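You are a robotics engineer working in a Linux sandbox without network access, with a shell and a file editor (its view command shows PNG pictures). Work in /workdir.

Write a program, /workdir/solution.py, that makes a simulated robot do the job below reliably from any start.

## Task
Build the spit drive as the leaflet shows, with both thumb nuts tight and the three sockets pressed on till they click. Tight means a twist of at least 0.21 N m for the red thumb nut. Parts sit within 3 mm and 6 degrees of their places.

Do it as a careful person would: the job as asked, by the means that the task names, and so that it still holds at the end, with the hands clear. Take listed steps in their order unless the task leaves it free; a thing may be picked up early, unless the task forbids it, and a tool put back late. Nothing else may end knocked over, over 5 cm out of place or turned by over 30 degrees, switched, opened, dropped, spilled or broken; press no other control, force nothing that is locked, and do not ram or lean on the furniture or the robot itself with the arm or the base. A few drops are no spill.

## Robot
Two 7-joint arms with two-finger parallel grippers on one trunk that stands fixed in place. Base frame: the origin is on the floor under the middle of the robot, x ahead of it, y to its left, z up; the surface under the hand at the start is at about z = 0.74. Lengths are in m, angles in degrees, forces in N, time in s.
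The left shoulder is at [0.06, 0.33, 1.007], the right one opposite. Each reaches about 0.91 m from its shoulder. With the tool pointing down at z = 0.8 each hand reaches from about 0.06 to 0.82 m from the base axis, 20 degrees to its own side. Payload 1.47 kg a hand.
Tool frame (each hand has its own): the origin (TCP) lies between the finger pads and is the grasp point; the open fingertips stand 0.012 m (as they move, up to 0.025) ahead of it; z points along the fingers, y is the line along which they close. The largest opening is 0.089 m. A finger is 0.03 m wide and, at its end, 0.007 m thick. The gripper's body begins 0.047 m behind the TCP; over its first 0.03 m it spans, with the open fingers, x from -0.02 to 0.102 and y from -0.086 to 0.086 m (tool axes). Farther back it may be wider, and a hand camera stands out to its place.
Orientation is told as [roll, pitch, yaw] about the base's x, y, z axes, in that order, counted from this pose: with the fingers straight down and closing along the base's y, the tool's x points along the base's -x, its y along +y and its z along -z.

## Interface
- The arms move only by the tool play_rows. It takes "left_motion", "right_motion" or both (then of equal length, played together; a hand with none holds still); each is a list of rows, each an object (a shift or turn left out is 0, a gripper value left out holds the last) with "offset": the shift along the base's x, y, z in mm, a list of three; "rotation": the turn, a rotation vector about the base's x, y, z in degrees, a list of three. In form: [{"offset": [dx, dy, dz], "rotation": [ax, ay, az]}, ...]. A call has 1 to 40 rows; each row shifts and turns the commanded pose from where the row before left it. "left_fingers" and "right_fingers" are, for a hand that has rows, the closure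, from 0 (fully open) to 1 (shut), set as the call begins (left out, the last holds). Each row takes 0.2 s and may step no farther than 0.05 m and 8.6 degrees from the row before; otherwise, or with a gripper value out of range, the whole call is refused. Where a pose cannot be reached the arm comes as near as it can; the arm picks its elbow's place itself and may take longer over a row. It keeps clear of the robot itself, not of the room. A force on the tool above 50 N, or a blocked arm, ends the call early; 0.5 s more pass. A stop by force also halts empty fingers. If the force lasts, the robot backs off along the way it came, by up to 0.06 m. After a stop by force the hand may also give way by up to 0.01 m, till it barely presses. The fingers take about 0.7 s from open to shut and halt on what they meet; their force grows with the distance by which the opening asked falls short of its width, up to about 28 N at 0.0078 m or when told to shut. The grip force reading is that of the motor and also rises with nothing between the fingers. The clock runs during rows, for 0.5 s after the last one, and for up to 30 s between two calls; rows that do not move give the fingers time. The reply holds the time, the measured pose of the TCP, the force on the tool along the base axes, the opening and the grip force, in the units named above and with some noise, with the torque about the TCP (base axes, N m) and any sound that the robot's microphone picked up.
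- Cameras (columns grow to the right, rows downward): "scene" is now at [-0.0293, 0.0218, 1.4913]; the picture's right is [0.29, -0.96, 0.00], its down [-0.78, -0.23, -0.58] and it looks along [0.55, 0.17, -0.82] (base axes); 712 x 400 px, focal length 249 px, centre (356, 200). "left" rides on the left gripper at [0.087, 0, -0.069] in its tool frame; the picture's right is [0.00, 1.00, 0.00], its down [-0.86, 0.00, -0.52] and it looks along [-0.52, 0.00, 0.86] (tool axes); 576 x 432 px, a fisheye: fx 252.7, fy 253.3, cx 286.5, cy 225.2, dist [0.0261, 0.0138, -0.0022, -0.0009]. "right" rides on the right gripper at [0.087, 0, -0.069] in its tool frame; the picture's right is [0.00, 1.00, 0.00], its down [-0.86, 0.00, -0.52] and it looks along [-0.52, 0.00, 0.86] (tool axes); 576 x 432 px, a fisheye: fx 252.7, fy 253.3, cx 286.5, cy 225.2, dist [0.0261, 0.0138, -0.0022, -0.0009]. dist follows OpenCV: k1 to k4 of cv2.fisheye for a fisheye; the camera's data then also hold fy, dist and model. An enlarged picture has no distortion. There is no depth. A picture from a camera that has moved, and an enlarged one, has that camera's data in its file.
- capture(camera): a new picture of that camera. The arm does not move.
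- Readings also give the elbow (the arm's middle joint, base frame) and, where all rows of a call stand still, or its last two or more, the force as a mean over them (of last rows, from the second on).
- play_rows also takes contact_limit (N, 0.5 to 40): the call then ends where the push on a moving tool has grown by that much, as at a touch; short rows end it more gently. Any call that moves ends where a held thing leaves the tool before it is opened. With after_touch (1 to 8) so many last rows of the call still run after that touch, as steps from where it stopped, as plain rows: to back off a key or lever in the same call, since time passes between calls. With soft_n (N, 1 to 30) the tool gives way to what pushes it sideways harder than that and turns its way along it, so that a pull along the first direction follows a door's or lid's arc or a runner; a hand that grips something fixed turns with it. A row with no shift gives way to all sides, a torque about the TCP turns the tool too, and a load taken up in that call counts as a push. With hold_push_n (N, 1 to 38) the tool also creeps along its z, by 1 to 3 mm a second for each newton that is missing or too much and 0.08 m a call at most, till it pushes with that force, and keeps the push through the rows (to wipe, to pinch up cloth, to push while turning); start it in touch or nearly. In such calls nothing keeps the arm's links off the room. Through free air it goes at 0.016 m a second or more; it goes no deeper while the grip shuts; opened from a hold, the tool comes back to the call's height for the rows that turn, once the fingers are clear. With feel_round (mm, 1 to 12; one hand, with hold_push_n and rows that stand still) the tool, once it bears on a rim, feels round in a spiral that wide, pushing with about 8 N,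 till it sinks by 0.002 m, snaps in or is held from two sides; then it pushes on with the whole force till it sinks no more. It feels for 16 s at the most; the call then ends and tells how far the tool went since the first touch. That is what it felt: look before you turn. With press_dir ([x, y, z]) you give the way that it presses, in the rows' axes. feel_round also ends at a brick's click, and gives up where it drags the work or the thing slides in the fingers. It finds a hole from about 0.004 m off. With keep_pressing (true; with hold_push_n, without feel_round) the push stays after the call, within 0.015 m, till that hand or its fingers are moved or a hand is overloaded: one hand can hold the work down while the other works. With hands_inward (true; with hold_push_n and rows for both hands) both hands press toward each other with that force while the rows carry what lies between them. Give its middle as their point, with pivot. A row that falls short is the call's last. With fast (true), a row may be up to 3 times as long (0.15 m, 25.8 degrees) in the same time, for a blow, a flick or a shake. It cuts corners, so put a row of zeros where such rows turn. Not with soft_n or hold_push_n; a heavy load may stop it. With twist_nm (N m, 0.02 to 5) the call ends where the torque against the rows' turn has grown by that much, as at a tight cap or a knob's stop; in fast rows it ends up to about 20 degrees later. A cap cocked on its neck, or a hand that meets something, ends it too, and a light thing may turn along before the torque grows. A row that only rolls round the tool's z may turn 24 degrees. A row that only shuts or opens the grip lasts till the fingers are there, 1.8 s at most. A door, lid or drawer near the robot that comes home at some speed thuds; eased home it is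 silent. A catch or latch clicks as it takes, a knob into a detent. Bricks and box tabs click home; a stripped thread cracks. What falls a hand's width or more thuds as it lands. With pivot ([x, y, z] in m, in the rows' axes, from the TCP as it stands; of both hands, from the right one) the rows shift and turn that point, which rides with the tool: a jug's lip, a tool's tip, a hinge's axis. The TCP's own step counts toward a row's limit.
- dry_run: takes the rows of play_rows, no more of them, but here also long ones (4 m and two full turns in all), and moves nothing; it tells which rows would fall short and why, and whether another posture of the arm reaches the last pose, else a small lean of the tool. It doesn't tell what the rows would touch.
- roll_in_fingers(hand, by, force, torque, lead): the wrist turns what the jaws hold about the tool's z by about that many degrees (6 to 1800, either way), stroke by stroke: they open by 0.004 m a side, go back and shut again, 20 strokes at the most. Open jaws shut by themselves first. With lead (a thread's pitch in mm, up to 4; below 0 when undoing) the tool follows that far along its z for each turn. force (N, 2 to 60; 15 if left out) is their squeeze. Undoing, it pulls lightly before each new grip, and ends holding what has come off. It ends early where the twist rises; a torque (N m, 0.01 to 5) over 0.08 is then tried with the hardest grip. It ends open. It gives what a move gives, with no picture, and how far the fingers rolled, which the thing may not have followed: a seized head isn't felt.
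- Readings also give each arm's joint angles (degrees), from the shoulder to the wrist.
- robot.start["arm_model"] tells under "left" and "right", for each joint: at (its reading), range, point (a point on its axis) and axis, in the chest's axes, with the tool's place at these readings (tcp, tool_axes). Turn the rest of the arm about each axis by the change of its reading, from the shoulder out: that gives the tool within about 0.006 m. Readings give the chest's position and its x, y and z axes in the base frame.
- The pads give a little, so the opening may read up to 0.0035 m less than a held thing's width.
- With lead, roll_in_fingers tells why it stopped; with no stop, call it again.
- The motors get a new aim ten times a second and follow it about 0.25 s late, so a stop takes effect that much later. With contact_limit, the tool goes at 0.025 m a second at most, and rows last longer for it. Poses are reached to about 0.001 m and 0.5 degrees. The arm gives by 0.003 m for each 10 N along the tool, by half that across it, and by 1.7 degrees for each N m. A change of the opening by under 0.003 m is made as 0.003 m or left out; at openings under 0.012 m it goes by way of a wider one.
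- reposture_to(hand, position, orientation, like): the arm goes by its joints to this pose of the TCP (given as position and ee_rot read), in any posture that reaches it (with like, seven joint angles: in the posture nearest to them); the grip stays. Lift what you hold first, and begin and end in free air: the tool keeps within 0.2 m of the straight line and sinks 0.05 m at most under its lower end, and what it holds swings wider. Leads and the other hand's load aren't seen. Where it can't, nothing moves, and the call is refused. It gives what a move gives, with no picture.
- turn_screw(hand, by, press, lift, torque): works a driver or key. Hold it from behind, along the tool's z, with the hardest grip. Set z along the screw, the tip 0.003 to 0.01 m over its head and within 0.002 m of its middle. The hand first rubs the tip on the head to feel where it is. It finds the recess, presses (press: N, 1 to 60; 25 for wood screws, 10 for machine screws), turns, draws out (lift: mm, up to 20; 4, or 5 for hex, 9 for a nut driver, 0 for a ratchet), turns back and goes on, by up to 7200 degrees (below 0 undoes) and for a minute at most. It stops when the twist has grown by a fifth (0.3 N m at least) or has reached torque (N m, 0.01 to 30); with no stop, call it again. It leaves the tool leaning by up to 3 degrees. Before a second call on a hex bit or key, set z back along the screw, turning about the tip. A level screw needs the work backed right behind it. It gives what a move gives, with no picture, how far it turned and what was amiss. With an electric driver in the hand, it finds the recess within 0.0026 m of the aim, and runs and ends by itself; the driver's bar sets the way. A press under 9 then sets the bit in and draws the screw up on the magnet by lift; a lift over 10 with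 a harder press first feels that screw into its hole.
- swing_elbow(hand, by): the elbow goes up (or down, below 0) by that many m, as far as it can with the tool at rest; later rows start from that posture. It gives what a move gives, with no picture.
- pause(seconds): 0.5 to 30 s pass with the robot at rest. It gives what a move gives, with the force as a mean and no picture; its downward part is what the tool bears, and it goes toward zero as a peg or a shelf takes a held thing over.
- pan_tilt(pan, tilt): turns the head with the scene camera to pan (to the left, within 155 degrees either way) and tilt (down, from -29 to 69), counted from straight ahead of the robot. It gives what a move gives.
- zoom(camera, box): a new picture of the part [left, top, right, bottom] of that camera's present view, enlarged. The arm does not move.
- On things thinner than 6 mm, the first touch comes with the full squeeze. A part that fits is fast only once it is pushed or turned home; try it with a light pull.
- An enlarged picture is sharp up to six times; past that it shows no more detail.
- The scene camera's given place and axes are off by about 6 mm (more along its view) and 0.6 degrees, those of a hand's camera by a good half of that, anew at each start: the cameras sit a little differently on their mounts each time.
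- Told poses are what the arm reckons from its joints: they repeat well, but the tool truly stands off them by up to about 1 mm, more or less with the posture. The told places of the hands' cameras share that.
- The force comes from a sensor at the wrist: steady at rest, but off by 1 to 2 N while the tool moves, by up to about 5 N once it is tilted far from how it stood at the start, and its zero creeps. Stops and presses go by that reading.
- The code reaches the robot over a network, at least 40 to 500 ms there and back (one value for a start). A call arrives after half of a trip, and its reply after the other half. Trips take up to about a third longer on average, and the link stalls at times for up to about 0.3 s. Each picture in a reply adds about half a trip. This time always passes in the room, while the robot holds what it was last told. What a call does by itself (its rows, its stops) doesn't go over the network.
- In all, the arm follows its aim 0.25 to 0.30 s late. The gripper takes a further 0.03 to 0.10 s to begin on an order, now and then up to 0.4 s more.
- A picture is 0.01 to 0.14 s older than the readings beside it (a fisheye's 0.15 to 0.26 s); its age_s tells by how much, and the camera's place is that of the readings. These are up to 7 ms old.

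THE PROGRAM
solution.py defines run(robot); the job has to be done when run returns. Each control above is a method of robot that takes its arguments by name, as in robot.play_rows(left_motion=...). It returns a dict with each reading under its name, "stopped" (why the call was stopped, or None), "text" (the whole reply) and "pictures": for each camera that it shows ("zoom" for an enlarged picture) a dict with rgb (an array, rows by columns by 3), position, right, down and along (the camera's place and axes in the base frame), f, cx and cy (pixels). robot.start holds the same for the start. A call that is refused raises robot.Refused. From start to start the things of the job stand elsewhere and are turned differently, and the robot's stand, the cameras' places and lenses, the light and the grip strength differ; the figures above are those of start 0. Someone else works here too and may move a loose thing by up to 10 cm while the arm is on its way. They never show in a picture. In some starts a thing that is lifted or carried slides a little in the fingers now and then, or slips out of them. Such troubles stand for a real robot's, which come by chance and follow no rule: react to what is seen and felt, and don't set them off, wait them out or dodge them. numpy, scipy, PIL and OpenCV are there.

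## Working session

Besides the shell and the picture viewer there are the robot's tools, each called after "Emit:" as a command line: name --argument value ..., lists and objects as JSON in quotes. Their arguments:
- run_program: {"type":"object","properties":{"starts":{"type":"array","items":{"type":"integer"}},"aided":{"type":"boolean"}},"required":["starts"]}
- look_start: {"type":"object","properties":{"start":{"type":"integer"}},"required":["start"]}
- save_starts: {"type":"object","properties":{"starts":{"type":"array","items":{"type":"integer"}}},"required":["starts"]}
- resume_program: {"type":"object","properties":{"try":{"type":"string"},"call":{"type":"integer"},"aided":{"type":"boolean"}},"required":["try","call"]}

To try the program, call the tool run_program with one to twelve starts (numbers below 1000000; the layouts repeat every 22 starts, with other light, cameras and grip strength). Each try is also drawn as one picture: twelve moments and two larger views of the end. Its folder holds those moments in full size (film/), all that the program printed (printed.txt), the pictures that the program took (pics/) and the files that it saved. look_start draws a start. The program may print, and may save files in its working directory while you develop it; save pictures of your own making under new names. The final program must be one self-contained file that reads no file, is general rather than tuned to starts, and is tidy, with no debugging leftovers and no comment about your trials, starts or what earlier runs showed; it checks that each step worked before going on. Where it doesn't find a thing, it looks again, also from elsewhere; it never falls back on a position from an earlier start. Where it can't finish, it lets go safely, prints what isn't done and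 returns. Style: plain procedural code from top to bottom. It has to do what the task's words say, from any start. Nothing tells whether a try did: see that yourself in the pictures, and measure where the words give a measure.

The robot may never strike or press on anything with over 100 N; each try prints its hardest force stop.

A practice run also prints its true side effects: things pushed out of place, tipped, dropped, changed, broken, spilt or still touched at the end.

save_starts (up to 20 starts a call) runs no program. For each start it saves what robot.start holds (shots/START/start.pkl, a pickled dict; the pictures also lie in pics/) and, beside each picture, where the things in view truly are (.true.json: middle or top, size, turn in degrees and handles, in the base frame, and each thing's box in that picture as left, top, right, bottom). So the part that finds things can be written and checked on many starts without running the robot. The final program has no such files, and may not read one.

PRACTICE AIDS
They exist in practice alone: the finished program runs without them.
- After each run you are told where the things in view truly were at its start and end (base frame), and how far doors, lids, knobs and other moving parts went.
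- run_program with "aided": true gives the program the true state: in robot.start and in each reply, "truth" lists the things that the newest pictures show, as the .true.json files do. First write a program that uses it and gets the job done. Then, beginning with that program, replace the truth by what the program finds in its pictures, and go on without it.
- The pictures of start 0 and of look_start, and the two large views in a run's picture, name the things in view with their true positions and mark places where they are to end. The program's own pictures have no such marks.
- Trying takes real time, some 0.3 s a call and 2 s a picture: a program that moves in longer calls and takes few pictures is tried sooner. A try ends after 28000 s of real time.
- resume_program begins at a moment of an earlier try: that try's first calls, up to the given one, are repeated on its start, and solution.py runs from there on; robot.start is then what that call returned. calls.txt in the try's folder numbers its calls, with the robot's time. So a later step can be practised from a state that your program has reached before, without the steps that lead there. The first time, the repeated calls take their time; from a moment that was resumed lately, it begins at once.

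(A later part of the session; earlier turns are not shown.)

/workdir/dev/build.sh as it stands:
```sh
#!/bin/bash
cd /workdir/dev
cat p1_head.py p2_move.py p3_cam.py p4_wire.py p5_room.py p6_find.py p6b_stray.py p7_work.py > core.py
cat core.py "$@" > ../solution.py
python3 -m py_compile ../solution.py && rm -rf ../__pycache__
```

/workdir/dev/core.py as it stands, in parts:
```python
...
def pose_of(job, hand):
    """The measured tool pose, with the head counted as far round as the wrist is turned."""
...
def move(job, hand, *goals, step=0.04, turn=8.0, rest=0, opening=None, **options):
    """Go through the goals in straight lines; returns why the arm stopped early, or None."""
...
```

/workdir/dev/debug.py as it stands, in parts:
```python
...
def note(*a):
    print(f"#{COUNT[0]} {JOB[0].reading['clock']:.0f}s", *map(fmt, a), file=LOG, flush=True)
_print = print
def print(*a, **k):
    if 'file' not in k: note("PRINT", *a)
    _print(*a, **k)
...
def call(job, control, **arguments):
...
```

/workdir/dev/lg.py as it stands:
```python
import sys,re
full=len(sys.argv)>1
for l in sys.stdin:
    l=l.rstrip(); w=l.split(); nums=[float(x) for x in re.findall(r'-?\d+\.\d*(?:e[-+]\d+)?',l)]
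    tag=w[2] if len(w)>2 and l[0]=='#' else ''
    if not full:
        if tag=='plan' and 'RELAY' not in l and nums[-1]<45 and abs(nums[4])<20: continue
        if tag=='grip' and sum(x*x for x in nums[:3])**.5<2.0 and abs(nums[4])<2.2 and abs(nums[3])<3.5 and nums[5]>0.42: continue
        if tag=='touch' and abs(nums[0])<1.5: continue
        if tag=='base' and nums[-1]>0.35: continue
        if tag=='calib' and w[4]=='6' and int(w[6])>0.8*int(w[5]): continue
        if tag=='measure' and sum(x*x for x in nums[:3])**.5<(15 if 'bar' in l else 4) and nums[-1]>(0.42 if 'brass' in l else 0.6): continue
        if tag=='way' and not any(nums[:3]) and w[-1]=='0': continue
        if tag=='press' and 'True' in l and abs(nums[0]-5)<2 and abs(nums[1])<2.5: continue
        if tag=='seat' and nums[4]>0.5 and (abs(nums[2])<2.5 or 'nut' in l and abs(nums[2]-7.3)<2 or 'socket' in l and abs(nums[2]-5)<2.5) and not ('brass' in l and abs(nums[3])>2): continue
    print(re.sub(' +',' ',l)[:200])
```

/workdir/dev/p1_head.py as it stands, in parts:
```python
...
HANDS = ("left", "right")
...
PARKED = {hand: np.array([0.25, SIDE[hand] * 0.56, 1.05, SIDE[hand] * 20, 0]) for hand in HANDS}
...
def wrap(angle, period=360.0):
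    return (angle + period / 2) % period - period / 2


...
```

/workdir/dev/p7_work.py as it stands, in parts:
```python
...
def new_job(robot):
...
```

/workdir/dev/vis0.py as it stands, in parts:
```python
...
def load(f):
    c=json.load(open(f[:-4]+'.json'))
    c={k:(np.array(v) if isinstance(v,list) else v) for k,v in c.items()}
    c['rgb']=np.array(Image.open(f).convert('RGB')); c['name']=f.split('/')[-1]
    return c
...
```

```bash
cd /workdir/dev && python3 - <<'E'
s=open('lg.py').read()
s=s.replace("""        if tag=='press' and 'True' in l and abs(nums[0]-5)<2 and abs(nums[1])<2.5: continue
""","""        if tag=='press' and 'True' in l and abs(nums[0]-5)<2: continue
        if tag=='push' and 'True' in l: continue
""")
open('lg.py','w').write(s)
E
cat lg.sh off.sh dbg.py x_resume.py x_drop.py; ./build.sh debug.py
```

```text
#!/bin/bash
# short log of a run
for d in /workdir/runs/$1*; do echo "--- $d"; grep -v "   \. \|  parts\|== move" $d/log.txt | python3 /workdir/dev/lg.py $2; done
#!/bin/bash
cd /workdir; cat dev/core.py dev/dbg.py $1 > /tmp/r.py; shift; python3 /tmp/r.py "$@"
import sys, json, pickle, glob, time
sys.path.insert(0,'/workdir/dev')
from grid import grid
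from PIL import Image
np.set_printoptions(precision=2,suppress=True,linewidth=170)
def loadraw(f):
    c=json.load(open(f[:-4]+'.json'))
    c={k:(np.array(v) if isinstance(v,list) else v) for k,v in c.items()}
    c['rgb']=np.array(Image.open(f).convert('RGB')); return c
def overlay(view,outline,pose,crop=True,size=400,img=None):
    o=placed(outline,pose[3]); mid=UP*outline[:,2].mean()
    P=(o[:,:3]-mid)@Rotation.from_euler('y',pose[4] if len(pose)>4 else 0,degrees=True).as_matrix().T+mid+pose[:3]
    uv=project(view,P)
    if not crop:
        im=view.rgb.copy() if img is None else img
        for u in uv: cv2.circle(im,tuple(np.round(u).astype(int).tolist()),1,(0,255,255),-1)
        return im
    c=(uv.min(0)+uv.max(0))/2; h=(uv.max(0)-uv.min(0)).max()*0.6; k=size/2/h
    im=cv2.warpAffine(view.rgb,np.float32([[k,0,size/2-k*c[0]],[0,k,size/2-k*c[1]]]),(size,size),flags=cv2.INTER_CUBIC)
    for u in (uv-c)*k+size/2: cv2.circle(im,tuple(np.round(u*8).astype(int).tolist()),10,(0,255,255),-1,cv2.LINE_AA,3)
    return im
def loadrun(run):
    d=glob.glob(f'/workdir/runs/{run}*')[0]; V,S=pickle.load(open(d+'/views.pkl','rb'))
    F=sorted(glob.glob(d+'/pics/*_zoom.png'),key=lambda f:int(f.split('/')[-1].split('_')[0])); assert len(F)>=len(V),(len(F),len(V))
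    F=F[len(F)-len(V):]
    for v,f in zip(V,F): v['file']=f
    return {v['n']:v for v in V},S
def viewof(v): return corrected(loadraw(v['file']),v['error'])
# ======== resume from a saved state (dev only)
import sys
RESUME = ("RUN", 0)
def run(robot):
    V, S = pickle.load(open(f"/workdir/runs/{RESUME[0]}/views.pkl", "rb"))
    job = SimpleNamespace(**pickle.loads(S[RESUME[1]]))
    job.robot, job.reading = robot, dict(robot.start)
    job.lens = dict(pickle.load(open(f"/workdir/shots/{int(RESUME[0].split('start')[1].split('_')[0]) % 22 % 20}/start.pkl", "rb"))["pictures"])
    JOB[0] = job
    call(job, "pause", seconds=0.5)
    try:
        try: assemble(job)
        except (Trouble, robot.Refused) as trouble: print(f"Giving up: {trouble}.")
        wind_up(job); print("undone", undone(job))
    except Exception: note("EXC", traceback.format_exc()); _print(traceback.format_exc()[-300:])
    pickle.dump((VIEWS, STATES), open("views.pkl", "wb"))
# ======== drop experiment (dev only)
def truth_of(job):
    return job.reading.get("truth") or []
def drop_all(job, rng):
    for part in [p for p in job.parts if p.kind != "bar"]:
        try:
            kind = part.kind
            post = rng.choice(KINDS[kind].posts)
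            seat = seat_of(job, kind, post)
            plan = plan_move(job, part, part.foot + 0, part.yaw, 0)
            hand = plan.hand
            travel(job, hand, hovering(plan.take), opening=0.06, rest=2)
            measure(job, hand, part)
            plan = plan_move(job, part, part.foot + 0, part.yaw, 0, [hand])
            take(job, part, plan)
            a = hovering(plan.take); b = a.copy(); b[:2] = seat[:2]
            k = rng.uniform(0.0, 0.6); m = a + k * (b - a)
            travel(job, hand, m)
            d = (b - a); d = d / np.linalg.norm(d[:2])
            move(job, hand, m + 0.09 * d, opening=KINDS[kind].width + 0.003)
            note("dropped", kind, m[:2] * 1000)
            job.held = None
        except (Trouble, job.robot.Refused) as e:
            note("trouble", e); job.held = None; rise(job, job.busy)
def run(robot):
    job = new_job(robot)
    try:
        survey(job)
        STATES[0] = pickle.dumps(state(job))
        drop_all(job, np.random.default_rng(int(job.base[0] * 1e5)))
        park(job)
        STATES[COUNT[0]] = pickle.dumps(state(job))
        note("scans")
        seen = {}
        for aside in (0, 0.35, -0.35):
            scene_view(job, np.r_[job.base[:2] + (-0.04, aside), TABLE], 0.33)
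        for ahead, aside, turn in SEARCH_PLACES[:8]:
            scan(job, "left" if job.base[1] + aside > 0 else "right", ahead, aside, turn)
            for t in truth_of(job):
                if t["name"] in NAME: seen[t["name"], round(t["centre"][0], 2), round(t["centre"][1], 2)] = t
        note("close")
        for t in sorted(seen.values(), key=lambda t: t["centre"][1]):
            note("truth", NAME[t["name"]], t["centre"], t["tilt"], t["yaw"], t["size"])
            if t["tilt"] > 3 or t["foot_top_z"][0] > 0.745 and "bar" not in t["name"]:
                try:
                    c = np.array(t["centre"])
                    hand = hand_over(job, c, 0.06)
                    look(job, hand, c, 0.125)
                except Trouble as e: note("trouble", e)
        park(job)
    except Exception: note("EXC", traceback.format_exc()); _print(traceback.format_exc()[-300:])
    pickle.dump((VIEWS, STATES), open("views.pkl", "wb"))
```

Emit:
run_program --starts '[10,8]' --aided true

```text
start 10: the program ran to its end; ended at 2402 s after 853 calls; force stops 0; side effects: none; picture: runs/022_start10/film.png
truly, at the start (base frame, m): large brass gear middle [0.509, 0.282, 0.763], turned 159.0 degrees; large brass gear middle [0.661, 0.379, 0.763], turned -144.0 degrees; large brass gear middle [0.682, 0.071, 0.763], turned -112.0 degrees; small white gear middle [0.637, -0.301, 0.752], turned -125.0 degrees; spacer sleeve middle [0.543, 0.38, 0.753], turned -3.0 degrees; small white gear middle [0.39, -0.284, 0.752], turned -11.0 degrees; spacer sleeve middle [0.409, 0.371, 0.753], turned -117.0 degrees; blue bearing bar middle [0.49, -0.028, 0.758], turned -99.0 degrees; red thumb nut middle [0.667, -0.47, 0.749], turned 129.0 degrees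; red thumb nut middle [0.667, -0.173, 0.749], turned -44.0 degrees; black spit socket middle [0.543, -0.34, 0.756], turned 177.0 degrees; black spit socket middle [0.543, -0.273, 0.756], turned -109.0 degrees; black spit socket middle [0.752, -0.385, 0.756], turned -116.0 degrees; bar rest middle [0.49, -0.028, 0.747], turned -99.0 degrees
truly, at the end (base frame, m): large brass gear middle [0.575, 0.01, 0.813], turned 141.0 degrees; large brass gear middle [0.575, 0.123, 0.813], turned -164.0 degrees; large brass gear middle [0.575, -0.103, 0.813], turned -129.0 degrees; small white gear middle [0.575, -0.047, 0.802], turned -101.0 degrees; spacer sleeve middle [0.574, 0.188, 0.803], turned -100.0 degrees; small white gear middle [0.575, 0.066, 0.802], turned 18.0 degrees; spacer sleeve middle [0.575, -0.169, 0.803], turned 168.0 degrees; blue bearing bar middle [0.576, 0.01, 0.82], turned -90.0 degrees; red thumb nut middle [0.575, -0.168, 0.833], turned 160.0 degrees; red thumb nut middle [0.575, 0.188, 0.833], turned -13.0 degrees; black spit socket middle [0.575, 0.123, 0.841], turned -92.0 degrees; black spit socket middle [0.575, -0.103, 0.841], turned 0.0 degrees; black spit socket middle [0.575, 0.01, 0.841], turned -90.0 degrees
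the fingers did not get the white gear; trying again
the white gear is not where it was; trying again
the socket does not sit right on its post; trying again
the socket does not sit right on its post; trying again
the socket had fallen over; trying again
the socket had fallen over; trying again
the socket had fallen over; trying again
the socket is not where it was; trying again
the socket is not where it was; trying again
the socket had fallen over; trying again
The spit drive is built.

start 8: the program ran to its end; ended at 2359 s after 959 calls; force stops 0; side effects: none; picture: runs/022_start8/film.png
truly, at the start (base frame, m): large brass gear middle [0.623, 0.276, 0.763], turned -46.0 degrees; large brass gear middle [0.607, 0.488, 0.763], turned 17.0 degrees; large brass gear middle [0.406, 0.276, 0.763], turned -137.0 degrees; small white gear middle [0.645, -0.349, 0.752], turned 63.0 degrees; spacer sleeve middle [0.515, 0.466, 0.753], turned -105.0 degrees; small white gear middle [0.642, -0.222, 0.752], turned -30.0 degrees; spacer sleeve middle [0.383, 0.034, 0.753], turned -129.0 degrees; blue bearing bar middle [0.485, -0.031, 0.758], turned -91.0 degrees; red thumb nut middle [0.377, -0.325, 0.749], turned -2.0 degrees; red thumb nut middle [0.553, -0.526, 0.749], turned 84.0 degrees; black spit socket middle [0.466, -0.297, 0.756], turned 92.0 degrees; black spit socket middle [0.691, -0.471, 0.756], turned -157.0 degrees; black spit socket middle [0.534, -0.358, 0.756], turned 148.0 degrees; bar rest middle [0.485, -0.031, 0.747], turned -91.0 degrees
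truly, at the end (base frame, m): large brass gear middle [0.575, 0.01, 0.813], turned -73.0 degrees; large brass gear middle [0.575, 0.123, 0.813], turned -18.0 degrees; large brass gear middle [0.575, -0.103, 0.813], turned -163.0 degrees; small white gear middle [0.575, -0.047, 0.802], turned 77.0 degrees; spacer sleeve middle [0.575, 0.187, 0.803], turned 155.0 degrees; small white gear middle [0.575, 0.066, 0.802], turned 47.0 degrees; spacer sleeve middle [0.575, -0.168, 0.803], turned 158.0 degrees; blue bearing bar middle [0.574, 0.01, 0.82], turned -90.0 degrees; red thumb nut middle [0.575, 0.188, 0.833], turned 1.0 degrees; red thumb nut middle [0.575, -0.168, 0.833], turned 129.0 degrees; black spit socket middle [0.516, 0.231, 0.753], turned -133.0 degrees; black spit socket middle [0.574, 0.01, 0.841], turned -90.0 degrees; black spit socket middle [0.575, 0.123, 0.841], turned -179.0 degrees
the fingers did not get the sleeve; trying again
the sleeve is not where it was; trying again
the thumb nut is not where it was; trying again
the socket does not sit right on its post; trying again
the socket had fallen over; trying again
the socket had fallen over; trying again
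the socket had fallen over; trying again
the socket had fallen over; trying again
the socket is not where it was; trying again
the socket is not where it was; trying again
the socket had fallen over; trying again
the socket had fallen over; trying again
something is in the fingers' way to the socket; trying again
the socket had fallen over; trying again
Giving up: the socket had fallen over.
Not done: socket
```

```bash
cd /workdir && dev/lg.sh 022 | cut -c1-190
```

```text
--- /workdir/runs/022_start10
#85 167s seat brass gear [-0.2 -0.4 -1.6] -2.69 0.86 [-0.187 -0.469 -1.437] 0.86
#102 198s seat brass gear [-0.1 -0.2 -0.6] -3.11 0.86 [-0.188 -0.187 -0.687] 0.86
#123 250s PRINT the fingers did not get the white gear; trying again
#126 255s measure white gear [9.525 9.225 0. ] 0.05
#126 255s PRINT the white gear is not where it was; trying again
#128 259s seat brass gear [-0.3 -1. -0.4] -2.46 0.92 [-0.75 -1.312 -1.531] 0.94
#130 262s seat brass gear [-0.5 -0.2 -1. ] -3.10 0.91 [-0.469 -0.187 -0.875] 0.91
#150 298s seat white gear [ 1. -0.8 2.8] -11.06 0.80 [-1.219 -0.188 -1.812] 0.77
#165 331s touch 48.20
#166 332s help 0 43.80
#191 388s way out [-18. -0.014 0. ] 1
#191 388s slant 5.45 2.72 [ 0.485 -0.028 0.773 81.054 0. -12. ]
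#201 409s plan bar 3 right [ 0.47 -0.028 0.78 81.561 0. ] [ 0.576 0.009 0.842 90.045 0. ] 96.39
#280 861s grip socket [-1.012 -1.856 -0.113] 0.90 0.00 0.80 [0.799 0.797 0.797]
#286 869s touch -24.50
#289 872s seat socket [-0.3 -1.5 6.8] -29.55 0.11 [-8.625 4.406 -4.812] 0.24
#289 872s PRINT the socket does not sit right on its post; trying again
#293 883s seat socket [0.5 0.4 6.9] -42.10 0.15 [2.344 0.187 9.906] 0.14
#295 886s seat socket [-1.1 -0.8 3.7] -23.72 0.11 [ 3.281 3.094 -4.062] 0.12
#298 895s seat socket [ 0.6 -1. 6.2] 44.02 0.18 [ 1.125 -0.937 7. ] 0.18
#348 1001s measure socket [-4.8 5.625 0. ] 0.95
#361 1027s touch -33.10
#364 1030s seat socket [0.7 0.1 4.8] -43.84 0.17 [-5.531 -4.969 -1.156] 0.17
#364 1030s PRINT the socket does not sit right on its post; trying again
#368 1043s seat socket [-0.1 -0.2 5.8] -44.66 0.12 [ 4.594 0.188 13.656] 0.13
#370 1046s seat socket [-1.1 -0.8 3.6] -22.76 0.13 [ 2.812 -2.719 13.281] 0.13
#373 1056s seat socket [ 1.5 -1. 7.9] 42.74 0.20 [ 1.875 -0.844 8.687] 0.18
#382 1083s stray socket [580.017 189.072 834.949] [ 0.578 0.419 -0.7 ] 0.27
#389 1104s stray socket [ 571.017 -161.428 850.803] [ 0.262 -0.592 -0.762] 0.26
#396 1126s stray socket [443.017 31.572 752.5 ] [ 0.384 0.923 -0.02 ] 0.82
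#396 1126s rescue right [ 0.446 0.039 0.773 67.443 -30. ] 80.00 0.05 0.56
#405 1157s PRINT the socket had fallen over; trying again
#408 1166s seat socket [-1.1 -0.3 3.4] -23.82 0.12 [ 1.219 -1.312 8.687] 0.10
#410 1169s seat socket [ 1. -0.2 7.8] -43.28 0.16 [0.656 0. 7.094] 0.16
#413 1178s seat socket [ 0.6 -1.2 5.5] 44.66 0.20 [-0.937 -1.406 2.875] 0.20
#422 1202s stray socket [441.192 35.172 756.5 ] [0. 0. 1.] 0.77
#430 1227s stray socket [611.517 184.072 828.5 ] [ 0.982 -0.012 0.189] 0.32
#436 1247s stray socket [441.017 35.572 755.732] [-0.005 0.015 -1. ] 0.71
#436 1247s rescue right [ 0.445 0.044 0.771 65.582 -30. ] 80.00 0.05 81.89
#447 1281s PRINT the socket had fallen over; trying again
#450 1290s seat socket [0.9 0.4 7.2] -44.02 0.13 [ 3.094 0.187 10.938] 0.15
#452 1293s seat socket [-0.2 -0.9 5.7] -23.72 0.11 [ 2.906 3.469 -4.437] 0.13
#455 1303s seat socket [ 0.7 -1.3 5.8] 44.98 0.18 [-0.656 -1.5 3.438] 0.22
#465 1332s stray socket [ 573.517 -162.428 842.449] [ 0.173 -0.746 0.643] 0.30
#472 1356s stray socket [421.517 96.572 752.5 ] [-0.911 0.412 0.011] 0.85
#472 1356s rescue left [ 0.408 0.103 0.772 -24.352 50. ] -80.00 0.05 -2.13
#482 1386s PRINT the socket had fallen over; trying again
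#484 1390s seat socket [-0.1 -0.2 5.8] -44.88 0.15 [ 0.469 -0.469 6.812] 0.16
#486 1392s seat socket [-1.1 -0.4 2.9] -21.16 0.12 [ 1.406 -1.312 8.781] 0.09
#489 1403s seat socket [ 1.3 -0.6 7.2] 44.66 0.18 [ 1.969 -0.281 8.688] 0.17
#498 1427s stray socket [417.992 93.922 755. ] [0. 0. 1.] 0.81
#506 1448s grip socket [-1.181 -1.519 -0.619] -0.18 0.00 0.81 [0.813 0.82 0.82 ]
#509 1454s touch 3.40
#510 1456s help 0 2.50
#511 1466s help 1 -0.30
#532 1492s measure socket [-7.65 7.35 0. ] 0.07
#532 1492s PRINT the socket is not where it was; trying again
#534 1495s seat socket [-0.4 -1.2 5.6] -18.91 0.12 [ 0.188 -1.5 7.188] 0.11
#537 1505s seat socket [ 1.5 -0.9 7.8] -44.70 0.18 [ 0.563 -1.031 6.25 ] 0.18
#546 1532s stray socket [639.517 188.572 805. ] [1. 0. 0.] 0.29
#552 1551s stray socket [577.517 126.072 846.832] [-0.19 -0.392 0.9 ] 0.28
#558 1571s stray socket [572.517 179.572 841.449] [-0.367 -0.794 -0.485] 0.25
#566 1598s stray socket [580.517 158.572 828.5 ] [-0.998 -0.056 -0.002] 0.22
#572 1617s stray socket [513.017 121.572 791.623] [ 0.093 0.995 -0.017] 0.33
#579 1638s stray socket [571.517 -99.428 840.5 ] [0.997 0.03 0.076] 0.22
#588 1668s stray socket [587.517 187.572 842.449] [ 0.913 0.027 -0.408] 0.26
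#594 1688s stray socket [582.517 181.072 848.746] [ 0.494 -0.436 0.752] 0.29
#600 1707s stray socket [641.017 190.572 804. ] [ 0.997 -0.036 -0.067] 0.31
#608 1732s stray socket [583.017 188.072 846.949] [-0.724 -0.438 0.533] 0.28
#614 1749s stray socket [184.017 410.572 749.5 ] [ 0.928 -0.015 -0.373] 0.21
#620 1769s stray socket [542.517 223.572 800.5 ] [ 0.054 0.995 -0.088] 0.23
#628 1794s stray socket [540.517 130.072 812.6 ] [-1. 0. 0.] 0.28
#635 1816s stray socket [ 575.017 -161.928 842.949] [ 0.075 -0.755 0.651] 0.28
#643 1841s stray socket [ 572.404 -141.094 839. ] [1. 0. 0.] 0.23
#649 1862s stray socket [ 752.404 -383.594 756.232] [ 0.069 -0.096 0.993] 0.62
#664 1908s touch 4.50
#665 1910s help 0 2.30
#690 1954s measure socket [11.925 3.525 0. ] 0.08
#690 1954s PRINT the socket is not where it was; trying again
#692 1958s seat socket [-0.3 -0.8 3.8] 42.96 0.21 [-0.469 -0.844 3.437] 0.20
#700 1979s stray socket [ 566.404 -156.594 869.195] [-0.871 0.114 0.478] 0.25
#712 2014s stray socket [ 578.404 -111.594 840.36 ] [ 0.962 0.023 -0.274] 0.23
#721 2046s stray socket [581.017 159.572 838. ] [ 1. -0.001 -0.027] 0.21
#727 2065s stray socket [517.017 122.572 802.896] [0.093 0.967 0.236] 0.23
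#735 2090s stray socket [581.017 187.072 836.449] [ 0.611 0.174 -0.772] 0.31
#741 2111s stray socket [642.017 121.572 800.349] [-0.985 -0.001 0.175] 0.26
#747 2130s stray socket [573.517 175.572 851.664] [-0.188 -0.669 0.719] 0.27
#755 2154s stray socket [181.017 420.572 750. ] [-0.012 0.974 -0.227] 0.20
#761 2173s stray socket [300.517 334.572 748. ] [ 0.982 -0.014 0.191] 0.31
#769 2197s stray socket [580.017 185.072 843.449] [ 0.774 0.508 -0.378] 0.24
#776 2219s stray socket [ 579.517 -161.428 851.646] [ 0.859 -0.482 -0.175] 0.22
#784 2245s stray socket [ 603.404 -159.094 874.195] [-0.622 -0.227 -0.749] 0.21
#796 2280s stray socket [437.404 -42.594 753. ] [-0.595 -0.803 -0.032] 0.77
#796 2280s rescue left [ 0.431 -0.051 0.771 -126.524 -30. ] 80.00 0.05 0.78
#808 2315s PRINT the socket had fallen over; trying again
#811 2324s seat socket [ 0.5 -0.8 5.6] 44.66 0.20 [ 0.094 -0.937 4.938] 0.19
#819 2341s stray socket [416.954 -57.169 756. ] [0. 0. 1.] 0.78
#834 2370s touch 4.90
#835 2372s help 0 2.00
#853 2402s PRINT The spit drive is built.
#853 2402s END real 2139.16
--- /workdir/runs/022_start8
#126 219s seat white gear [0.8 0.1 2.8] -13.36 0.78 [ 0.375 -0.375 1.563] 0.80
#170 299s PRINT the fingers did not get the sleeve; trying again
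#173 304s measure sleeve [7.125 8.175 0. ] 0.05
#173 304s PRINT the sleeve is not where it was; trying again
#187 328s touch 33.40
#188 329s help 0 20.70
#194 340s way out [-9. -0.015 0. ] 0
#194 340s slant 9.76 4.88 [ 0.481 -0.032 0.773 89.149 0. -12. ]
#222 383s measure thumb nut [ -3.6 -14.25 0. ] 0.44
#222 383s PRINT the thumb nut is not where it was; trying again
#224 386s seat thumb nut [-0.8 -0.3 -4.1] 0.00 0.27 [ 5.25 1.5 -6.312] 0.31
#227 394s seat thumb nut [ 0.7 -0.2 -3.6] 0.13 0.18 [ 6. -1.5 -6.031] 0.22
#312 819s touch -35.00
#315 821s seat socket [0.3 0.3 8.8] 43.89 0.15 [ 1.406 -5.156 -6.125] 0.22
#315 821s PRINT the socket does not sit right on its post; trying again
#319 831s seat socket [-1.1 1.5 3.6] 44.93 0.15 [-2.719 -0.281 1.281] 0.16
#321 834s seat socket [-0.9 -0.6 22.7] 43.84 0.07 [ 4.781 2.438 -4.063] 0.16
#324 842s seat socket [ 1.2 -1.4 27.6] 44.67 0.12 [ 4.781 -4.031 -2.656] 0.21
#374 931s measure socket [-12.975 -10.725 0. ] 0.94
#387 957s touch 2.30
#388 958s help 0 2.00
#391 961s seat socket [0.4 2. 8.8] 0.75 0.88 [0.375 1.687 8.313] 0.88
#413 991s seat socket [-0.8 -0.3 22.9] 44.80 0.08 [ 4.781 2.719 -4.062] 0.16
#416 1000s seat socket [ 1.6 -1. 28.1] 44.99 0.12 [ 7.406 8.062 -5.562] 0.21
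#425 1023s stray socket [567.727 144.432 874.364] [ 0.85 0.034 -0.525] 0.28
#431 1040s stray socket [591.227 152.932 852.96 ] [ 0.83 -0.021 -0.558] 0.22
#438 1060s stray socket [ 576.727 -164.568 835.749] [ 0.232 0.531 -0.815] 0.37
#447 1089s stray socket [569.727 113.932 838.1 ] [-0.783 0.606 0.143] 0.25
#453 1107s stray socket [478.727 244.432 753.5 ] [ 0.987 -0.158 0.026] 0.81
#453 1107s rescue left [ 0.487 0.243 0.767 -9.089 0. ] 50.00 0.05 2.18
#464 1131s PRINT the socket had fallen over; trying again
#466 1134s seat socket [ 1.1 1. 24.2] 43.52 0.09 [ 6.094 3.281 -3.5 ] 0.14
#469 1144s seat socket [ 0.9 0.8 26.4] 44.11 0.10 [ 7.312 6.844 -5.844] 0.23
#478 1167s stray socket [541.727 215.432 812.984] [-0.269 0.247 -0.931] 0.22
#484 1184s stray socket [503.227 228.932 754. ] [ 0.991 -0.134 -0.022] 0.80
#484 1184s rescue left [ 0.5 0.229 0.772 -7.69 10. ] 40.00 0.05 26.58
#495 1208s PRINT the socket had fallen over; trying again
#497 1212s seat socket [ 0.9 0.6 24.7] 44.48 0.09 [ 4.594 3.094 -4.625] 0.16
#500 1222s seat socket [ 2.1 -0.6 27.8] 44.75 0.14 [ 8.344 -5.156 -2.187] 0.17
#509 1246s stray socket [568.727 168.432 863.095] [-0.027 -0.784 0.621] 0.22
#515 1263s stray socket [281.727 237.932 758. ] [ 0.986 -0.08 0.146] 0.21
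#523 1286s stray socket [602.227 161.932 850.123] [-0.97 -0.013 -0.244] 0.26
#529 1305s stray socket [524.227 131.432 811.146] [ 0.066 -0.996 0.065] 0.22
#535 1322s stray socket [610.227 173.432 826.449] [-0.955 -0.003 0.296] 0.24
#543 1344s stray socket [580.727 216.432 843.849] [-0.085 -0.949 0.305] 0.28
#549 1363s stray socket [640.727 165.432 805.849] [ 0.991 0.016 -0.136] 0.25
#555 1380s stray socket [462.727 653.932 744.5 ] [-0.01 -0.96 0.279] 0.27
#563 1401s stray socket [299.727 293.432 749. ] [0.99 0.013 0.143] 0.31
#569 1419s stray socket [508.227 129.932 801.5 ] [1. 0. 0.] 0.25
#578 1446s stray socket [ 577.727 -165.068 835.749] [ 0.271 0.48 -0.834] 0.37
#586 1469s stray socket [ 576.073 -174.546 850.159] [-0.19 0.544 -0.817] 0.32
#592 1488s stray socket [ 690.573 -470.546 756.732] [-0.004 0.058 -0.998] 0.65
#592 1488s rescue right [ 0.682 -0.457 0.77 -56.126 50. ] -80.00 0.05 84.89
#602 1515s PRINT the socket had fallen over; trying again
#604 1521s seat socket [ 0.9 0.8 26.8] 44.24 0.08 [ 7.219 7.031 -5.937] 0.24
#606 1523s seat socket [-1.6 -0.8 2. ] 16.67 0.13 [ 6.656 -2.344 0.25 ] 0.17
#614 1541s stray socket [ 636.073 -465.046 753.5 ] [-0.822 -0.569 -0.007] 0.81
#614 1541s rescue right [ 0.626 -0.472 0.771 -145.301 -30. ] 80.00 0.05 1.30
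#622 1567s PRINT the socket had fallen over; trying again
#624 1571s seat socket [-0.3 -1.7 24.4] -43.52 0.10 [ 6.844 -4.219 -0.687] 0.19
#626 1573s seat socket [-1.5 -1.7 2.2] 16.35 0.13 [ 6.75 -2.812 0.438] 0.18
#634 1589s stray socket [ 617.998 -479.046 757. ] [0. 0. 1.] 0.83
#636 1596s measure socket [10.95 8.475 0. ] 0.12
#636 1596s PRINT the socket is not where it was; trying again
#638 1599s seat socket [ 0.3 0.9 12.2] 40.07 0.10 [ 8.156 -5.531 -2.375] 0.15
#640 1602s seat socket [-1.2 -1.3 2.4] 19.88 0.11 [ 6.094 -2.062 -0.687] 0.19
#648 1620s stray socket [ 617.573 -480.546 756.732] [0.042 0.113 0.993] 0.66
#666 1655s touch 5.30
#667 1657s help 0 3.40
#668 1658s touch 1.80
#690 1683s measure socket [ 9.675 -1.575 0. ] 0.09
#690 1683s PRINT the socket is not where it was; trying again
#692 1687s seat socket [ 0.5 -1.7 25.4] 44.80 0.14 [ 7.5 -5.344 -3.687] 0.18
#700 1704s stray socket [ 856.073 -638.046 747. ] [ 0.11 -0.974 -0.196] 0.23
#706 1722s stray socket [ 541.573 -643.046 755.5 ] [-0.027 -0.999 -0.027] 0.26
#715 1749s stray socket [514.727 129.432 803.095] [ 0.93 0.045 -0.366] 0.23
#721 1766s stray socket [585.227 186.932 841.349] [-0.993 -0.118 -0.023] 0.22
#728 1785s stray socket [ 572.727 -163.568 847.964] [ 0.138 -0.621 -0.771] 0.30
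#737 1813s stray socket [583.727 189.432 841.349] [-0.935 -0.235 0.266] 0.23
#743 1830s stray socket [640.727 113.932 800.349] [-0.987 0. 0.161] 0.24
#749 1847s stray socket [590.227 220.432 841.696] [-0.018 0.934 -0.356] 0.25
#757 1870s stray socket [571.227 185.432 841.349] [-0.833 -0.295 -0.468] 0.24
#763 1888s stray socket [519.727 232.432 753. ] [ 0.852 -0.524 0.007] 0.82
#763 1888s rescue left [ 0.512 0.237 0.773 -31.593 10. ] 40.00 0.05 36.79
#774 1911s PRINT the socket had fallen over; trying again
#777 1919s seat socket [ 1.3 -0.5 28.5] -44.37 0.11 [ 7.406 7.875 -4.437] 0.20
#786 1940s stray socket [579.727 186.432 849.86 ] [-0.502 0.21 -0.839] 0.30
#792 1954s stray socket [520.727 239.432 753. ] [ 0.951 -0.309 0. ] 0.84
#792 1954s rescue left [ 0.518 0.241 0.774 -33. 10. ] 40.00 0.05 42.67
#803 1975s PRINT the socket had fallen over; trying again
#806 1983s seat socket [ 0.7 -1.6 27. ] -44.37 0.12 [ 7.312 7.406 -5.469] 0.21
#815 2006s stray socket [582.227 185.432 846.349] [-0.819 -0.211 0.534] 0.27
#821 2022s stray socket [303.727 204.932 754.5 ] [-0.974 -0.037 0.223] 0.25
#828 2040s stray socket [574.727 4.932 840.732] [-0.038 0.202 0.979] 0.40
#828 2040s rescue left [ 0.575 0.005 0.854 -79.226 0. ] -11.87 0.05 -39.40
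#832 2057s PRINT something is in the fingers' way to the socket; trying again
#835 2065s seat socket [ 1.4 -1.4 28.2] 44.99 0.11 [ 7.406 7.313 -6.312] 0.24
#844 2087s stray socket [578.727 184.932 848.133] [-0.552 0.222 -0.803] 0.34
#851 2106s stray socket [ 579.227 -162.068 847.749] [-0.195 -0.825 0.53 ] 0.24
#858 2124s stray socket [551.227 134.932 839.6 ] [ 0.824 -0.506 0.255] 0.21
#866 2146s stray socket [291.727 90.932 753. ] [-0.992 -0.027 0.123] 0.23
#872 2155s stray socket [574.727 114.932 850.649] [ 0.105 -0.882 -0.459] 0.38
#888 2191s stray socket [535.227 230.932 786.666] [-0.731 -0.683 0.01 ] 0.30
#894 2205s stray socket [299.727 320.432 748. ] [0.997 0. 0.077] 0.34
#911 2251s stray socket [ 588.573 -165.546 857.464] [-0.554 -0.221 -0.803] 0.24
#918 2270s stray socket [512.573 228.454 753.5 ] [ 0.771 -0.636 -0.026] 0.83
#918 2270s rescue left [ 0.516 0.226 0.774 -39.497 10. ] 40.00 0.05 34.10
#929 2292s PRINT the socket had fallen over; trying again
#932 2299s seat socket [ 1.4 -1.1 29. ] -44.69 0.11 [ 6.937 7.781 -5.937] 0.20
#941 2320s stray socket [585.227 159.932 850.696] [ 0.941 0.021 -0.339] 0.29
#947 2334s stray socket [508.227 232.432 753. ] [ 0.753 -0.657 -0.024] 0.88
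#947 2334s rescue left [ 0.51 0.231 0.772 -41.09 10. ] 40.00 0.05 33.11
#958 2356s PRINT Giving up: the socket had fallen over.
#959 2359s PRINT Not done: socket
#959 2359s END real 2187.28
```

```bash
cd /workdir && awk '{n=substr($1,2)+0} n>=270 && n<=289' runs/022_start10/log.txt | grep -v " parts" | cut -c1-230; echo; awk '{n=substr($1,2)+0} n>=116 && n<=126' runs/022_start10/log.txt | grep -v " parts" | cut -c1-230
```

```text
#270 839s    . roll r 0 {'hand': 'right', 'by': 1180.8, 'force': 15, 'torque': 0.35, 'lead': 1.25} [ 575.4 -167.4  855.5   85.9   -0.1] F [-0.5, 0.1, 0.1] w 0.04 J [136 -61 -97 104 -62  78 -31] ['stopped: the twist at the wrist ro
#271 841s    . play r 4 {} [ 575.  -167.4  910.5   86.    -0.1] F [-0.1, 0.3, -0.1] w 0.04 J [135 -57 -92 101 -58  82 -32] 
#272 841s seat thumb nut [ 0.  -0.1  0.1] -60.04 0.91 [ 0.    -0.188 -0.031] 0.91
#272 841s == move_part socket 0
#273 845s    . play r 10 {'right_fingers': 0.33} [ 542.6 -272.9  908.9   23.3   -0.1] F [-0.2, 0.1, -0.1] w 0.06 J [113 -48 -90 115 -50  74  19] 
#274 845s measure socket [ 0.45  -0.075  0.   ] 0.95
#274 845s plan socket 5 right [ 0.544 -0.273  0.773 23.005  0.   ] [ 0.576  0.123  0.863 42.045  0.   ] 7.34 
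#275 848s    . play r 1 {'right_fingers': 0.58} [ 544.2 -273.1  910.4   22.8    0.1] F [-0.4, 0.1, -0.3] w 0.04 J [113 -48 -90 115 -50  74  19] 
#276 849s    . play r 3 {} [ 544.  -273.2  825.8   23.3   -0.1] F [-0.2, 0.3, 0.2] w 0.04 J [ 118  -51 -101  119  -58   64   22] 
#277 852s    . play r 2 {'contact_limit': 5} [ 543.9 -273.5  773.    22.8   -0.1] F [-0.5, 0.0, 0.0] w 0.04 J [ 122  -54 -108  120  -64   60   25] 
#278 854s    . play r 1 {'right_fingers': 1.0} [ 543.9 -273.6  773.1   22.8   -0. ] F [-0.4, -0.1, 0.4] w 0.03 J [ 122  -54 -108  120  -64   60   25] 
#279 861s    . play r 40 {} [475.3 106.7 821.   41.2   0.5] F [-0.4, 0.0, -0.4] w 0.03 J [175 -82 -89  89 -83  91  43] 
#280 861s grip socket [-1.012 -1.856 -0.113] 0.90 0.00 0.80 [0.799 0.797 0.797]
#281 864s    . play r 8 {} [476.3 106.1 837.1  41.2   0.1] F [-0.2, 0.0, -0.3] w 0.03 J [175 -78 -90  88 -78  90  42] 
#282 865s    . play r 3 {'contact_limit': 5} [477.4 105.8 837.1  41.2   0.1] F [-0.3, 0.3, -0.5] w 0.03 J [176 -78 -90  87 -78  90  42] 
#283 866s    . play r 3 {'contact_limit': 5} [479.6 105.9 838.3  41.2   0.1] F [-0.5, -0.3, -0.3] w 0.03 J [176 -78 -90  87 -78  90  41] 
#284 867s    . play r 3 {'contact_limit': 5} [480.7 105.7 838.1  41.2   0.1] F [-0.2, 0.1, -0.3] w 0.03 J [176 -77 -91  87 -77  89  41] 
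#285 868s    . play r 3 {'contact_limit': 5} [482.  105.4 838.9  41.3   0.4] F [-0.3, 0.2, -0.1] w 0.03 J [175 -77 -91  87 -77  89  41] 
#286 869s    . play r 3 {'contact_limit': 5} [483.8 105.4 838.6  41.2   0.4] F [-0.4, 0.2, -0.2] w 0.03 J [175 -77 -91  87 -77  89  40] 
#286 869s touch -24.50
#287 871s    . play r 1 {'right_fingers': 0.58} [483.8 105.4 838.7  41.2   0.4] F [-0.4, 0.1, 0.0] w 0.04 J [175 -77 -91  87 -77  89  40] 
#288 872s    . play r 5 {} [484.5 104.8 844.4  40.8   0.8] F [-0.3, 0.3, -0.5] w 0.04 J [175 -76 -92  87 -76  88  41] 
#289 872s seat socket [-0.3 -1.5  6.8] -29.55 0.11 [-8.625  4.406 -4.812] 0.24
#289 872s PRINT the socket does not sit right on its post; trying again

#116 236s    . play r 5 {} [575.9  66.1 909.9  36.6  -0.1] F [-0.4, -0.1, -0.8] w 0.03 J [43 40 -9 71  6 70 -2] 
#117 236s seat white gear [ 0.3 -0.2  0.4] -12.72 0.73 [-0.187 -0.469 -0.687] 0.74
#117 236s == move_part white gear 0
#118 240s    . play r 12 {'right_fingers': 0.33} [ 637.6 -302.   909.8   19.4    0.3] F [-0.3, -0.2, -0.3] w 0.06 J [ 20  25 -21  96  10  61 -23] 
#119 240s measure white gear [-0.75  0.    0.  ] 0.78
#119 240s plan white gear 2 right [ 0.638 -0.301  0.778 19.369  0.   ] [ 0.576 -0.047  0.828 14.238  0.   ] 2.02 
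#120 244s    . play r 1 {'right_fingers': 0.66} [ 637.7 -301.9  909.8   19.4   -0.3] F [-0.2, -0.1, -0.1] w 0.03 J [ 20  25 -21  95  10  62 -23] 
#121 245s    . play r 3 {} [ 637.8 -300.8  826.8   19.4   -0. ] F [-0.6, -0.6, 0.0] w 0.03 J [ 19  31 -18 100  12  51 -25] 
#122 248s    . play r 2 {'contact_limit': 5} [ 638.  -301.5  777.9   19.4    0.1] F [-0.1, 0.0, 0.1] w 0.03 J [ 17  36 -17 101  14  45 -26] 
#123 250s    . play r 1 {'right_fingers': 1.0} [ 638.  -301.6  778.2   19.4    0.1] F [-0.2, -0.1, 0.0] w 0.00 J [ 18  36 -17 101  14  45 -26] 
#123 250s PRINT the fingers did not get the white gear; trying again
#124 252s    . play r 7 {} [ 637.6 -301.3  910.5   19.4    0.1] F [-0.2, 0.1, 0.0] w 0.00 J [ 20  25 -21  95  10  62 -23] 
#124 252s == move_part white gear 50
#125 255s    . play r 7 {'right_fingers': 0.33} [ 637.8 -301.3  909.3   55.2    0.1] F [-0.3, -0.3, -0.2] w 0.06 J [ 15  24 -15  95   7  61 -57] 
#126 255s measure white gear [9.525 9.225 0.   ] 0.05
#126 255s PRINT the white gear is not where it was; trying again
```

```bash
cd /workdir && python3 - <<'E'
import re,glob
for run in ['022_start10','022_start8','016_start18','016_start6','013_start4']:
    print(run)
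    last={}
    for l in open(f'runs/{run}/log.txt'):
        m=re.match(r'#(\d+) \d+s\s+\. (\w+) ([lr]) (\d+) .*\} \[(.*?)\] F.* J \[(.*?)\]',l)
        if not m: continue
        J=[int(x) for x in m[6].split()]; h=m[3]
        if h not in last or abs(J[0]-last[h][0])>35 or abs(J[2]-last[h][2])>35:
            if int(m[1])<320: print(' ',m[1],m[2],h,m[4],[round(float(x)) for x in m[5].split()],J)
            last[h]=J
E
python3 - <<'E'
import pickle
s=pickle.load(open('/workdir/shots/0/start.pkl','rb'))
m=s['arm_model']['right']
for k in m: print(k,m[k])
E
```

```text
022_start10
  1 repo l 0 [250, 560, 1050, 20, 0] [-22, -39, -21, 135, -13, 83, -17]
  2 repo r 0 [250, -560, 1050, -20, 0] [-21, -39, -21, 135, -13, 82, -16]
  12 play r 22 [582, -104, 960, 138, 0] [24, 19, -1, 93, 0, 68, -115]
  31 play r 8 [251, -559, 1050, -20, 0] [6, -50, -37, 133, -28, 90, 0]
  32 play l 22 [576, 122, 960, -136, 0] [24, 17, -2, 97, 0, 66, -115]
  103 play l 19 [250, 558, 1051, 20, 0] [13, -54, -40, 133, -31, 93, 5]
  110 play r 32 [576, 64, 860, 37, 0] [44, 42, -10, 76, 7, 63, -3]
  177 play l 40 [559, -171, 885, -79, 8] [42, 48, 4, 61, 2, 64, -36]
  189 play l 21 [252, 560, 1049, 20, 0] [0, -46, -34, 133, -23, 87, -4]
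  198 play r 4 [454, -26, 831, 82, 0] [81, 16, -41, 129, 3, 30, -43]
  233 play r 21 [250, -560, 1050, -20, 0] [34, -70, -44, 130, -43, 107, 20]
  237 roll l 0 [576, 188, 857, -176, -1] [-8, 21, 25, 112, -11, 49, -152]
  242 play l 21 [251, 559, 1051, 20, 0] [-59, -36, 7, 135, 4, 81, -35]
  243 play r 14 [667, -470, 910, -12, 0] [124, -57, -106, 78, -54, 83, 26]
  279 play r 40 [475, 107, 821, 41, 0] [175, -82, -89, 89, -83, 91, 43]
  291 play r 19 [249, -560, 1050, -20, 0] [64, -95, -36, 126, -55, 134, 42]
  292 play l 17 [576, 122, 910, -22, 0] [-22, 29, 52, 100, -25, 63, 17]
  296 play l 17 [250, 562, 1051, 20, 0] [-59, -36, 6, 135, 4, 81, -35]
  297 play r 17 [576, -105, 911, 23, 0] [147, -75, -80, 94, -75, 98, 40]
  299 play r 15 [250, -560, 1050, -20, 0] [63, -94, -36, 126, -55, 134, 41]
  300 play l 15 [406, 104, 1030, -16, 22] [-32, -53, 52, 137, 46, 63, -18]
  302 play l 9 [675, 129, 1030, -9, 22] [-106, -38, 106, 90, 42, 59, -15]
  306 play l 9 [416, 430, 1029, 8, 22] [-69, -52, 39, 144, 46, 65, -44]
  311 play r 18 [676, -111, 1029, 10, 22] [148, -67, -78, 85, -83, 88, 46]
  315 play r 9 [416, -410, 1030, -6, 22] [74, -86, -46, 141, -68, 98, 47]
  317 play r 10 [415, -111, 1030, 16, 22] [113, -60, -53, 134, -64, 81, 64]
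  319 play r 12 [249, -560, 1050, -20, 0] [62, -93, -37, 126, -54, 133, 41]
022_start8
  1 repo l 0 [249, 560, 1050, 20, 0] [-21, -39, -21, 135, -13, 83, -16]
  2 repo r 0 [250, -560, 1050, -20, 0] [-21, -39, -21, 134, -13, 83, -16]
  12 play r 22 [580, -90, 960, 140, 0] [25, 20, 0, 92, 0, 68, -115]
  31 play r 8 [251, -560, 1050, -20, 0] [6, -49, -37, 133, -27, 90, 0]
  32 play l 22 [574, 122, 960, -137, 0] [25, 16, -3, 97, 1, 66, -116]
  51 play l 10 [608, 487, 911, -1, 0] [17, 27, -39, 97, 19, 63, -30]
  145 play l 10 [514, 465, 910, 18, 8] [68, -3, -84, 130, -5, 43, 6]
  149 play l 2 [515, 466, 774, 18, 8] [113, -26, -132, 132, -43, 28, 32]
  161 play l 14 [249, 560, 1050, 20, 0] [21, -60, -42, 132, -36, 97, 10]
  162 play r 18 [380, 32, 910, 48, -4] [45, 9, 3, 115, 0, 60, 1]
  221 play r 12 [382, -300, 909, 78, 13] [8, -27, -10, 154, 11, 51, -85]
  226 play l 15 [573, 187, 909, -15, 0] [61, 23, -51, 107, 20, 60, -14]
  228 play l 13 [250, 560, 1051, 20, 0] [23, -61, -43, 132, -37, 98, 11]
  240 play r 40 [573, 187, 885, 54, 13] [51, 49, -11, 63, 13, 56, -16]
  253 play l 15 [574, 186, 910, -15, 0] [63, 24, -54, 106, 22, 61, -15]
  259 roll l 0 [575, 187, 859, -166, 0] [-3, 21, 20, 110, -8, 51, -145]
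  264 play l 20 [251, 559, 1050, 20, 0] [-58, -36, 5, 135, 3, 81, -34]
  265 play r 11 [552, -526, 911, 30, 0] [98, -37, -106, 106, -39, 68, -26]
  274 play r 25 [574, -168, 882, 66, 0] [138, -45, -106, 105, -47, 69, -18]
  296 play r 7 [467, -297, 910, 44, 0] [94, -53, -76, 131, -53, 76, 1]
  305 play r 36 [460, 111, 812, 42, 0] [175, -80, -92, 90, -80, 88, 44]
  317 play r 19 [248, -560, 1050, -20, 0] [62, -94, -36, 126, -55, 133, 41]
  318 play l 17 [575, 123, 911, -22, 0] [-20, 27, 50, 101, -23, 63, 16]
016_start18
  1 repo l 0 [249, 560, 1049, 20, 0] [-21, -39, -21, 135, -13, 82, -16]
  2 repo r 0 [249, -560, 1050, -20, 0] [-21, -39, -22, 134, -13, 83, -16]
  12 play r 23 [634, 11, 960, 146, 0] [26, 44, 8, 54, -5, 81, -113]
  18 play r 11 [626, 58, 885, -80, 0] [48, 54, -28, 54, 23, 76, 106]
  26 play r 13 [252, -560, 1049, -20, 0] [11, -52, -39, 133, -30, 91, 3]
  29 play l 11 [675, 218, 884, -50, 0] [23, 36, -18, 82, 11, 64, -47]
  128 play r 6 [538, -368, 910, -4, 18] [53, -8, -57, 138, -13, 29, 9]
  191 play l 24 [719, 401, 909, 78, 4] [26, 54, -56, 66, 39, 78, 55]
  236 play l 2 [720, 400, 771, -96, -4] [8, 53, -20, 74, 15, 55, -108]
  302 play r 22 [593, 132, 910, 0, 8] [52, 50, -18, 57, 9, 69, 38]
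  319 play r 18 [250, -560, 1050, -20, 0] [-6, -44, -31, 134, -21, 86, -8]
016_start6
  1 repo l 0 [250, 560, 1050, 20, 0] [-21, -39, -21, 135, -13, 83, -16]
  2 repo r 0 [250, -560, 1050, -20, 0] [-21, -39, -21, 134, -13, 83, -16]
  12 play r 22 [666, -60, 960, 139, 0] [21, 43, 5, 57, -3, 81, -114]
  26 play r 11 [249, -561, 1050, -20, 0] [6, -49, -37, 133, -27, 90, -1]
  27 play l 21 [674, 172, 960, -129, 0] [16, 34, -2, 71, 1, 75, -115]
  33 play l 11 [674, 116, 885, 96, 0] [43, 46, -38, 72, 28, 71, 101]
  99 play r 14 [674, 117, 910, 38, 30] [46, 43, -15, 78, 19, 31, -14]
  208 play l 17 [249, 561, 1050, 20, 0] [1, -47, -35, 134, -25, 88, -3]
  226 play l 18 [479, 0, 910, -36, 0] [37, 15, 1, 108, 0, 57, 2]
  248 play l 14 [250, 561, 1050, 20, 0] [-7, -43, -30, 134, -20, 86, -9]
  277 play r 16 [251, -559, 1049, -20, 0] [-16, -40, -25, 134, -16, 84, -13]
  283 roll l 0 [675, 239, 857, -179, 0] [-14, 39, 30, 85, -21, 61, -159]
  288 play l 13 [462, -128, 910, -48, 0] [34, 31, 20, 86, -11, 65, 8]
  316 play l 15 [250, 560, 1050, 20, 0] [-20, -39, -22, 135, -14, 83, -16]
013_start4
  1 repo l 0 [249, 560, 1050, 20, 0] [-21, -39, -21, 135, -13, 83, -16]
  2 repo r 0 [250, -560, 1050, -20, 0] [-21, -39, -21, 135, -13, 82, -16]
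  12 play r 25 [482, 54, 960, 157, 0] [35, 20, 9, 92, -4, 68, -113]
  22 play r 10 [535, -260, 1030, 4, 22] [43, -18, -32, 129, -17, 45, 17]
  27 play l 20 [475, 274, 960, -122, 0] [28, -10, -20, 128, -4, 61, -112]
  219 play r 3 [439, -288, 826, 6, 0] [78, -8, -73, 146, -13, 37, 10]
  241 roll r 0 [476, -18, 858, -146, 0] [58, 18, -23, 115, 10, 49, 175]
  243 roll r 0 [475, -18, 855, 107, 0] [14, 18, 24, 115, -10, 49, -63]
  246 play r 16 [251, -560, 1049, -20, 0] [-34, -37, -12, 135, -7, 81, -23]
  258 play l 8 [395, 122, 910, -5, 0] [15, -10, 16, 138, 4, 53, 24]
  315 play l 15 [249, 561, 1050, 20, 0] [-20, -40, -22, 134, -14, 83, -16]
at [59.56, -11.43, -29.73, 114.99, -5.83, 75.03, -148.13]
range [[-175.0, 175.0], [-116.0, 118.0], [-175.0, 175.0], [-3.0, 181.0], [-175.0, 175.0], [-95.0, 178.0], [-175.0, 175.0]]
point [[0.06, -0.33, 0.0], [0.06, -0.33, 0.0], [0.0306, -0.3801, 0.2872], [0.0757, -0.3547, 0.2962], [0.3779, -0.1764, 0.2823], [0.3779, -0.1764, 0.2823], [0.4424, -0.1363, 0.1854]]
axis [[0.0, 0.0, 1.0], [-0.8621, 0.5067, 0.0], [-0.1004, -0.1708, 0.9802], [-0.5025, 0.859, 0.0983], [0.8208, 0.5096, -0.258], [-0.5275, 0.8496, 0.0001], [0.0002, 0.0003, -1.0]]
slides [False, False, False, False, False, False, False]
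tcp [0.4425, -0.1362, 0.0356]
tool_axes [[-1.0, 0.0006, -0.0002], [0.0006, 1.0, 0.0003], [0.0002, 0.0003, -1.0]]
```

```bash
cd /workdir/dev && cat > x_elbow.py <<'E'
def run(robot):
    job = new_job(robot); JOB[0]=job
    hand="right"
    def show(tag):
        note("J", tag, np.round(pose_of(job,hand)*[1000,1000,1000,1,1],1), np.round(job.reading[hand+"_joint angles"]).astype(int), job.reading[hand+"_elbow"])
    try:
        for h in HANDS:
            call(job, "reposture_to", hand=h, position=PARKED[h][:3].tolist(), orientation=[0, 0, float(wrap(PARKED[h][3] - 180))], like=[-50,-35,0,135,0,80,-30])
        show("parked")
        P=lambda x,y,z,head,tilt=0: np.array([x,y,z,head,tilt],float)
        seq=[P(.667,-.47,.95,-12),PARKED[hand],P(.55,-.1,.95,86),P(.45,-.3,.93,-100,13),P(.45,-.3,.93,120,18),P(.38,-.3,.93,78,13),P(.55,.1,.95,42),P(.4,-.1,1.03,16,22),P(.67,-.1,1.03,10,22),P(.41,-.41,1.03,-6,22),PARKED[hand],P(.51,-.466,.93,-18,8),P(.55,.1,.95,-60),PARKED[hand]]
        for swing in (False,True):
            for g in seq:
                move(job,hand,g); show("moved")
                if swing:
                    try:
                        t=job.reading['clock']; r=call(job,"swing_elbow",hand=hand,by=0.3); show(f"  swung {job.reading['clock']-t:.1f}")
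                    except robot.Refused as e: note("J refused",e)
            call(job, "reposture_to", hand=hand, position=PARKED[hand][:3].tolist(), orientation=[0, 0, float(wrap(PARKED[hand][3] - 180))], like=[-50,-35,0,135,0,80,-30]); show("parked")
        _print(r['text'][:600])
    except Exception: note("EXC", traceback.format_exc())
E
./build.sh debug.py x_elbow.py
```

```text
(no output)
```

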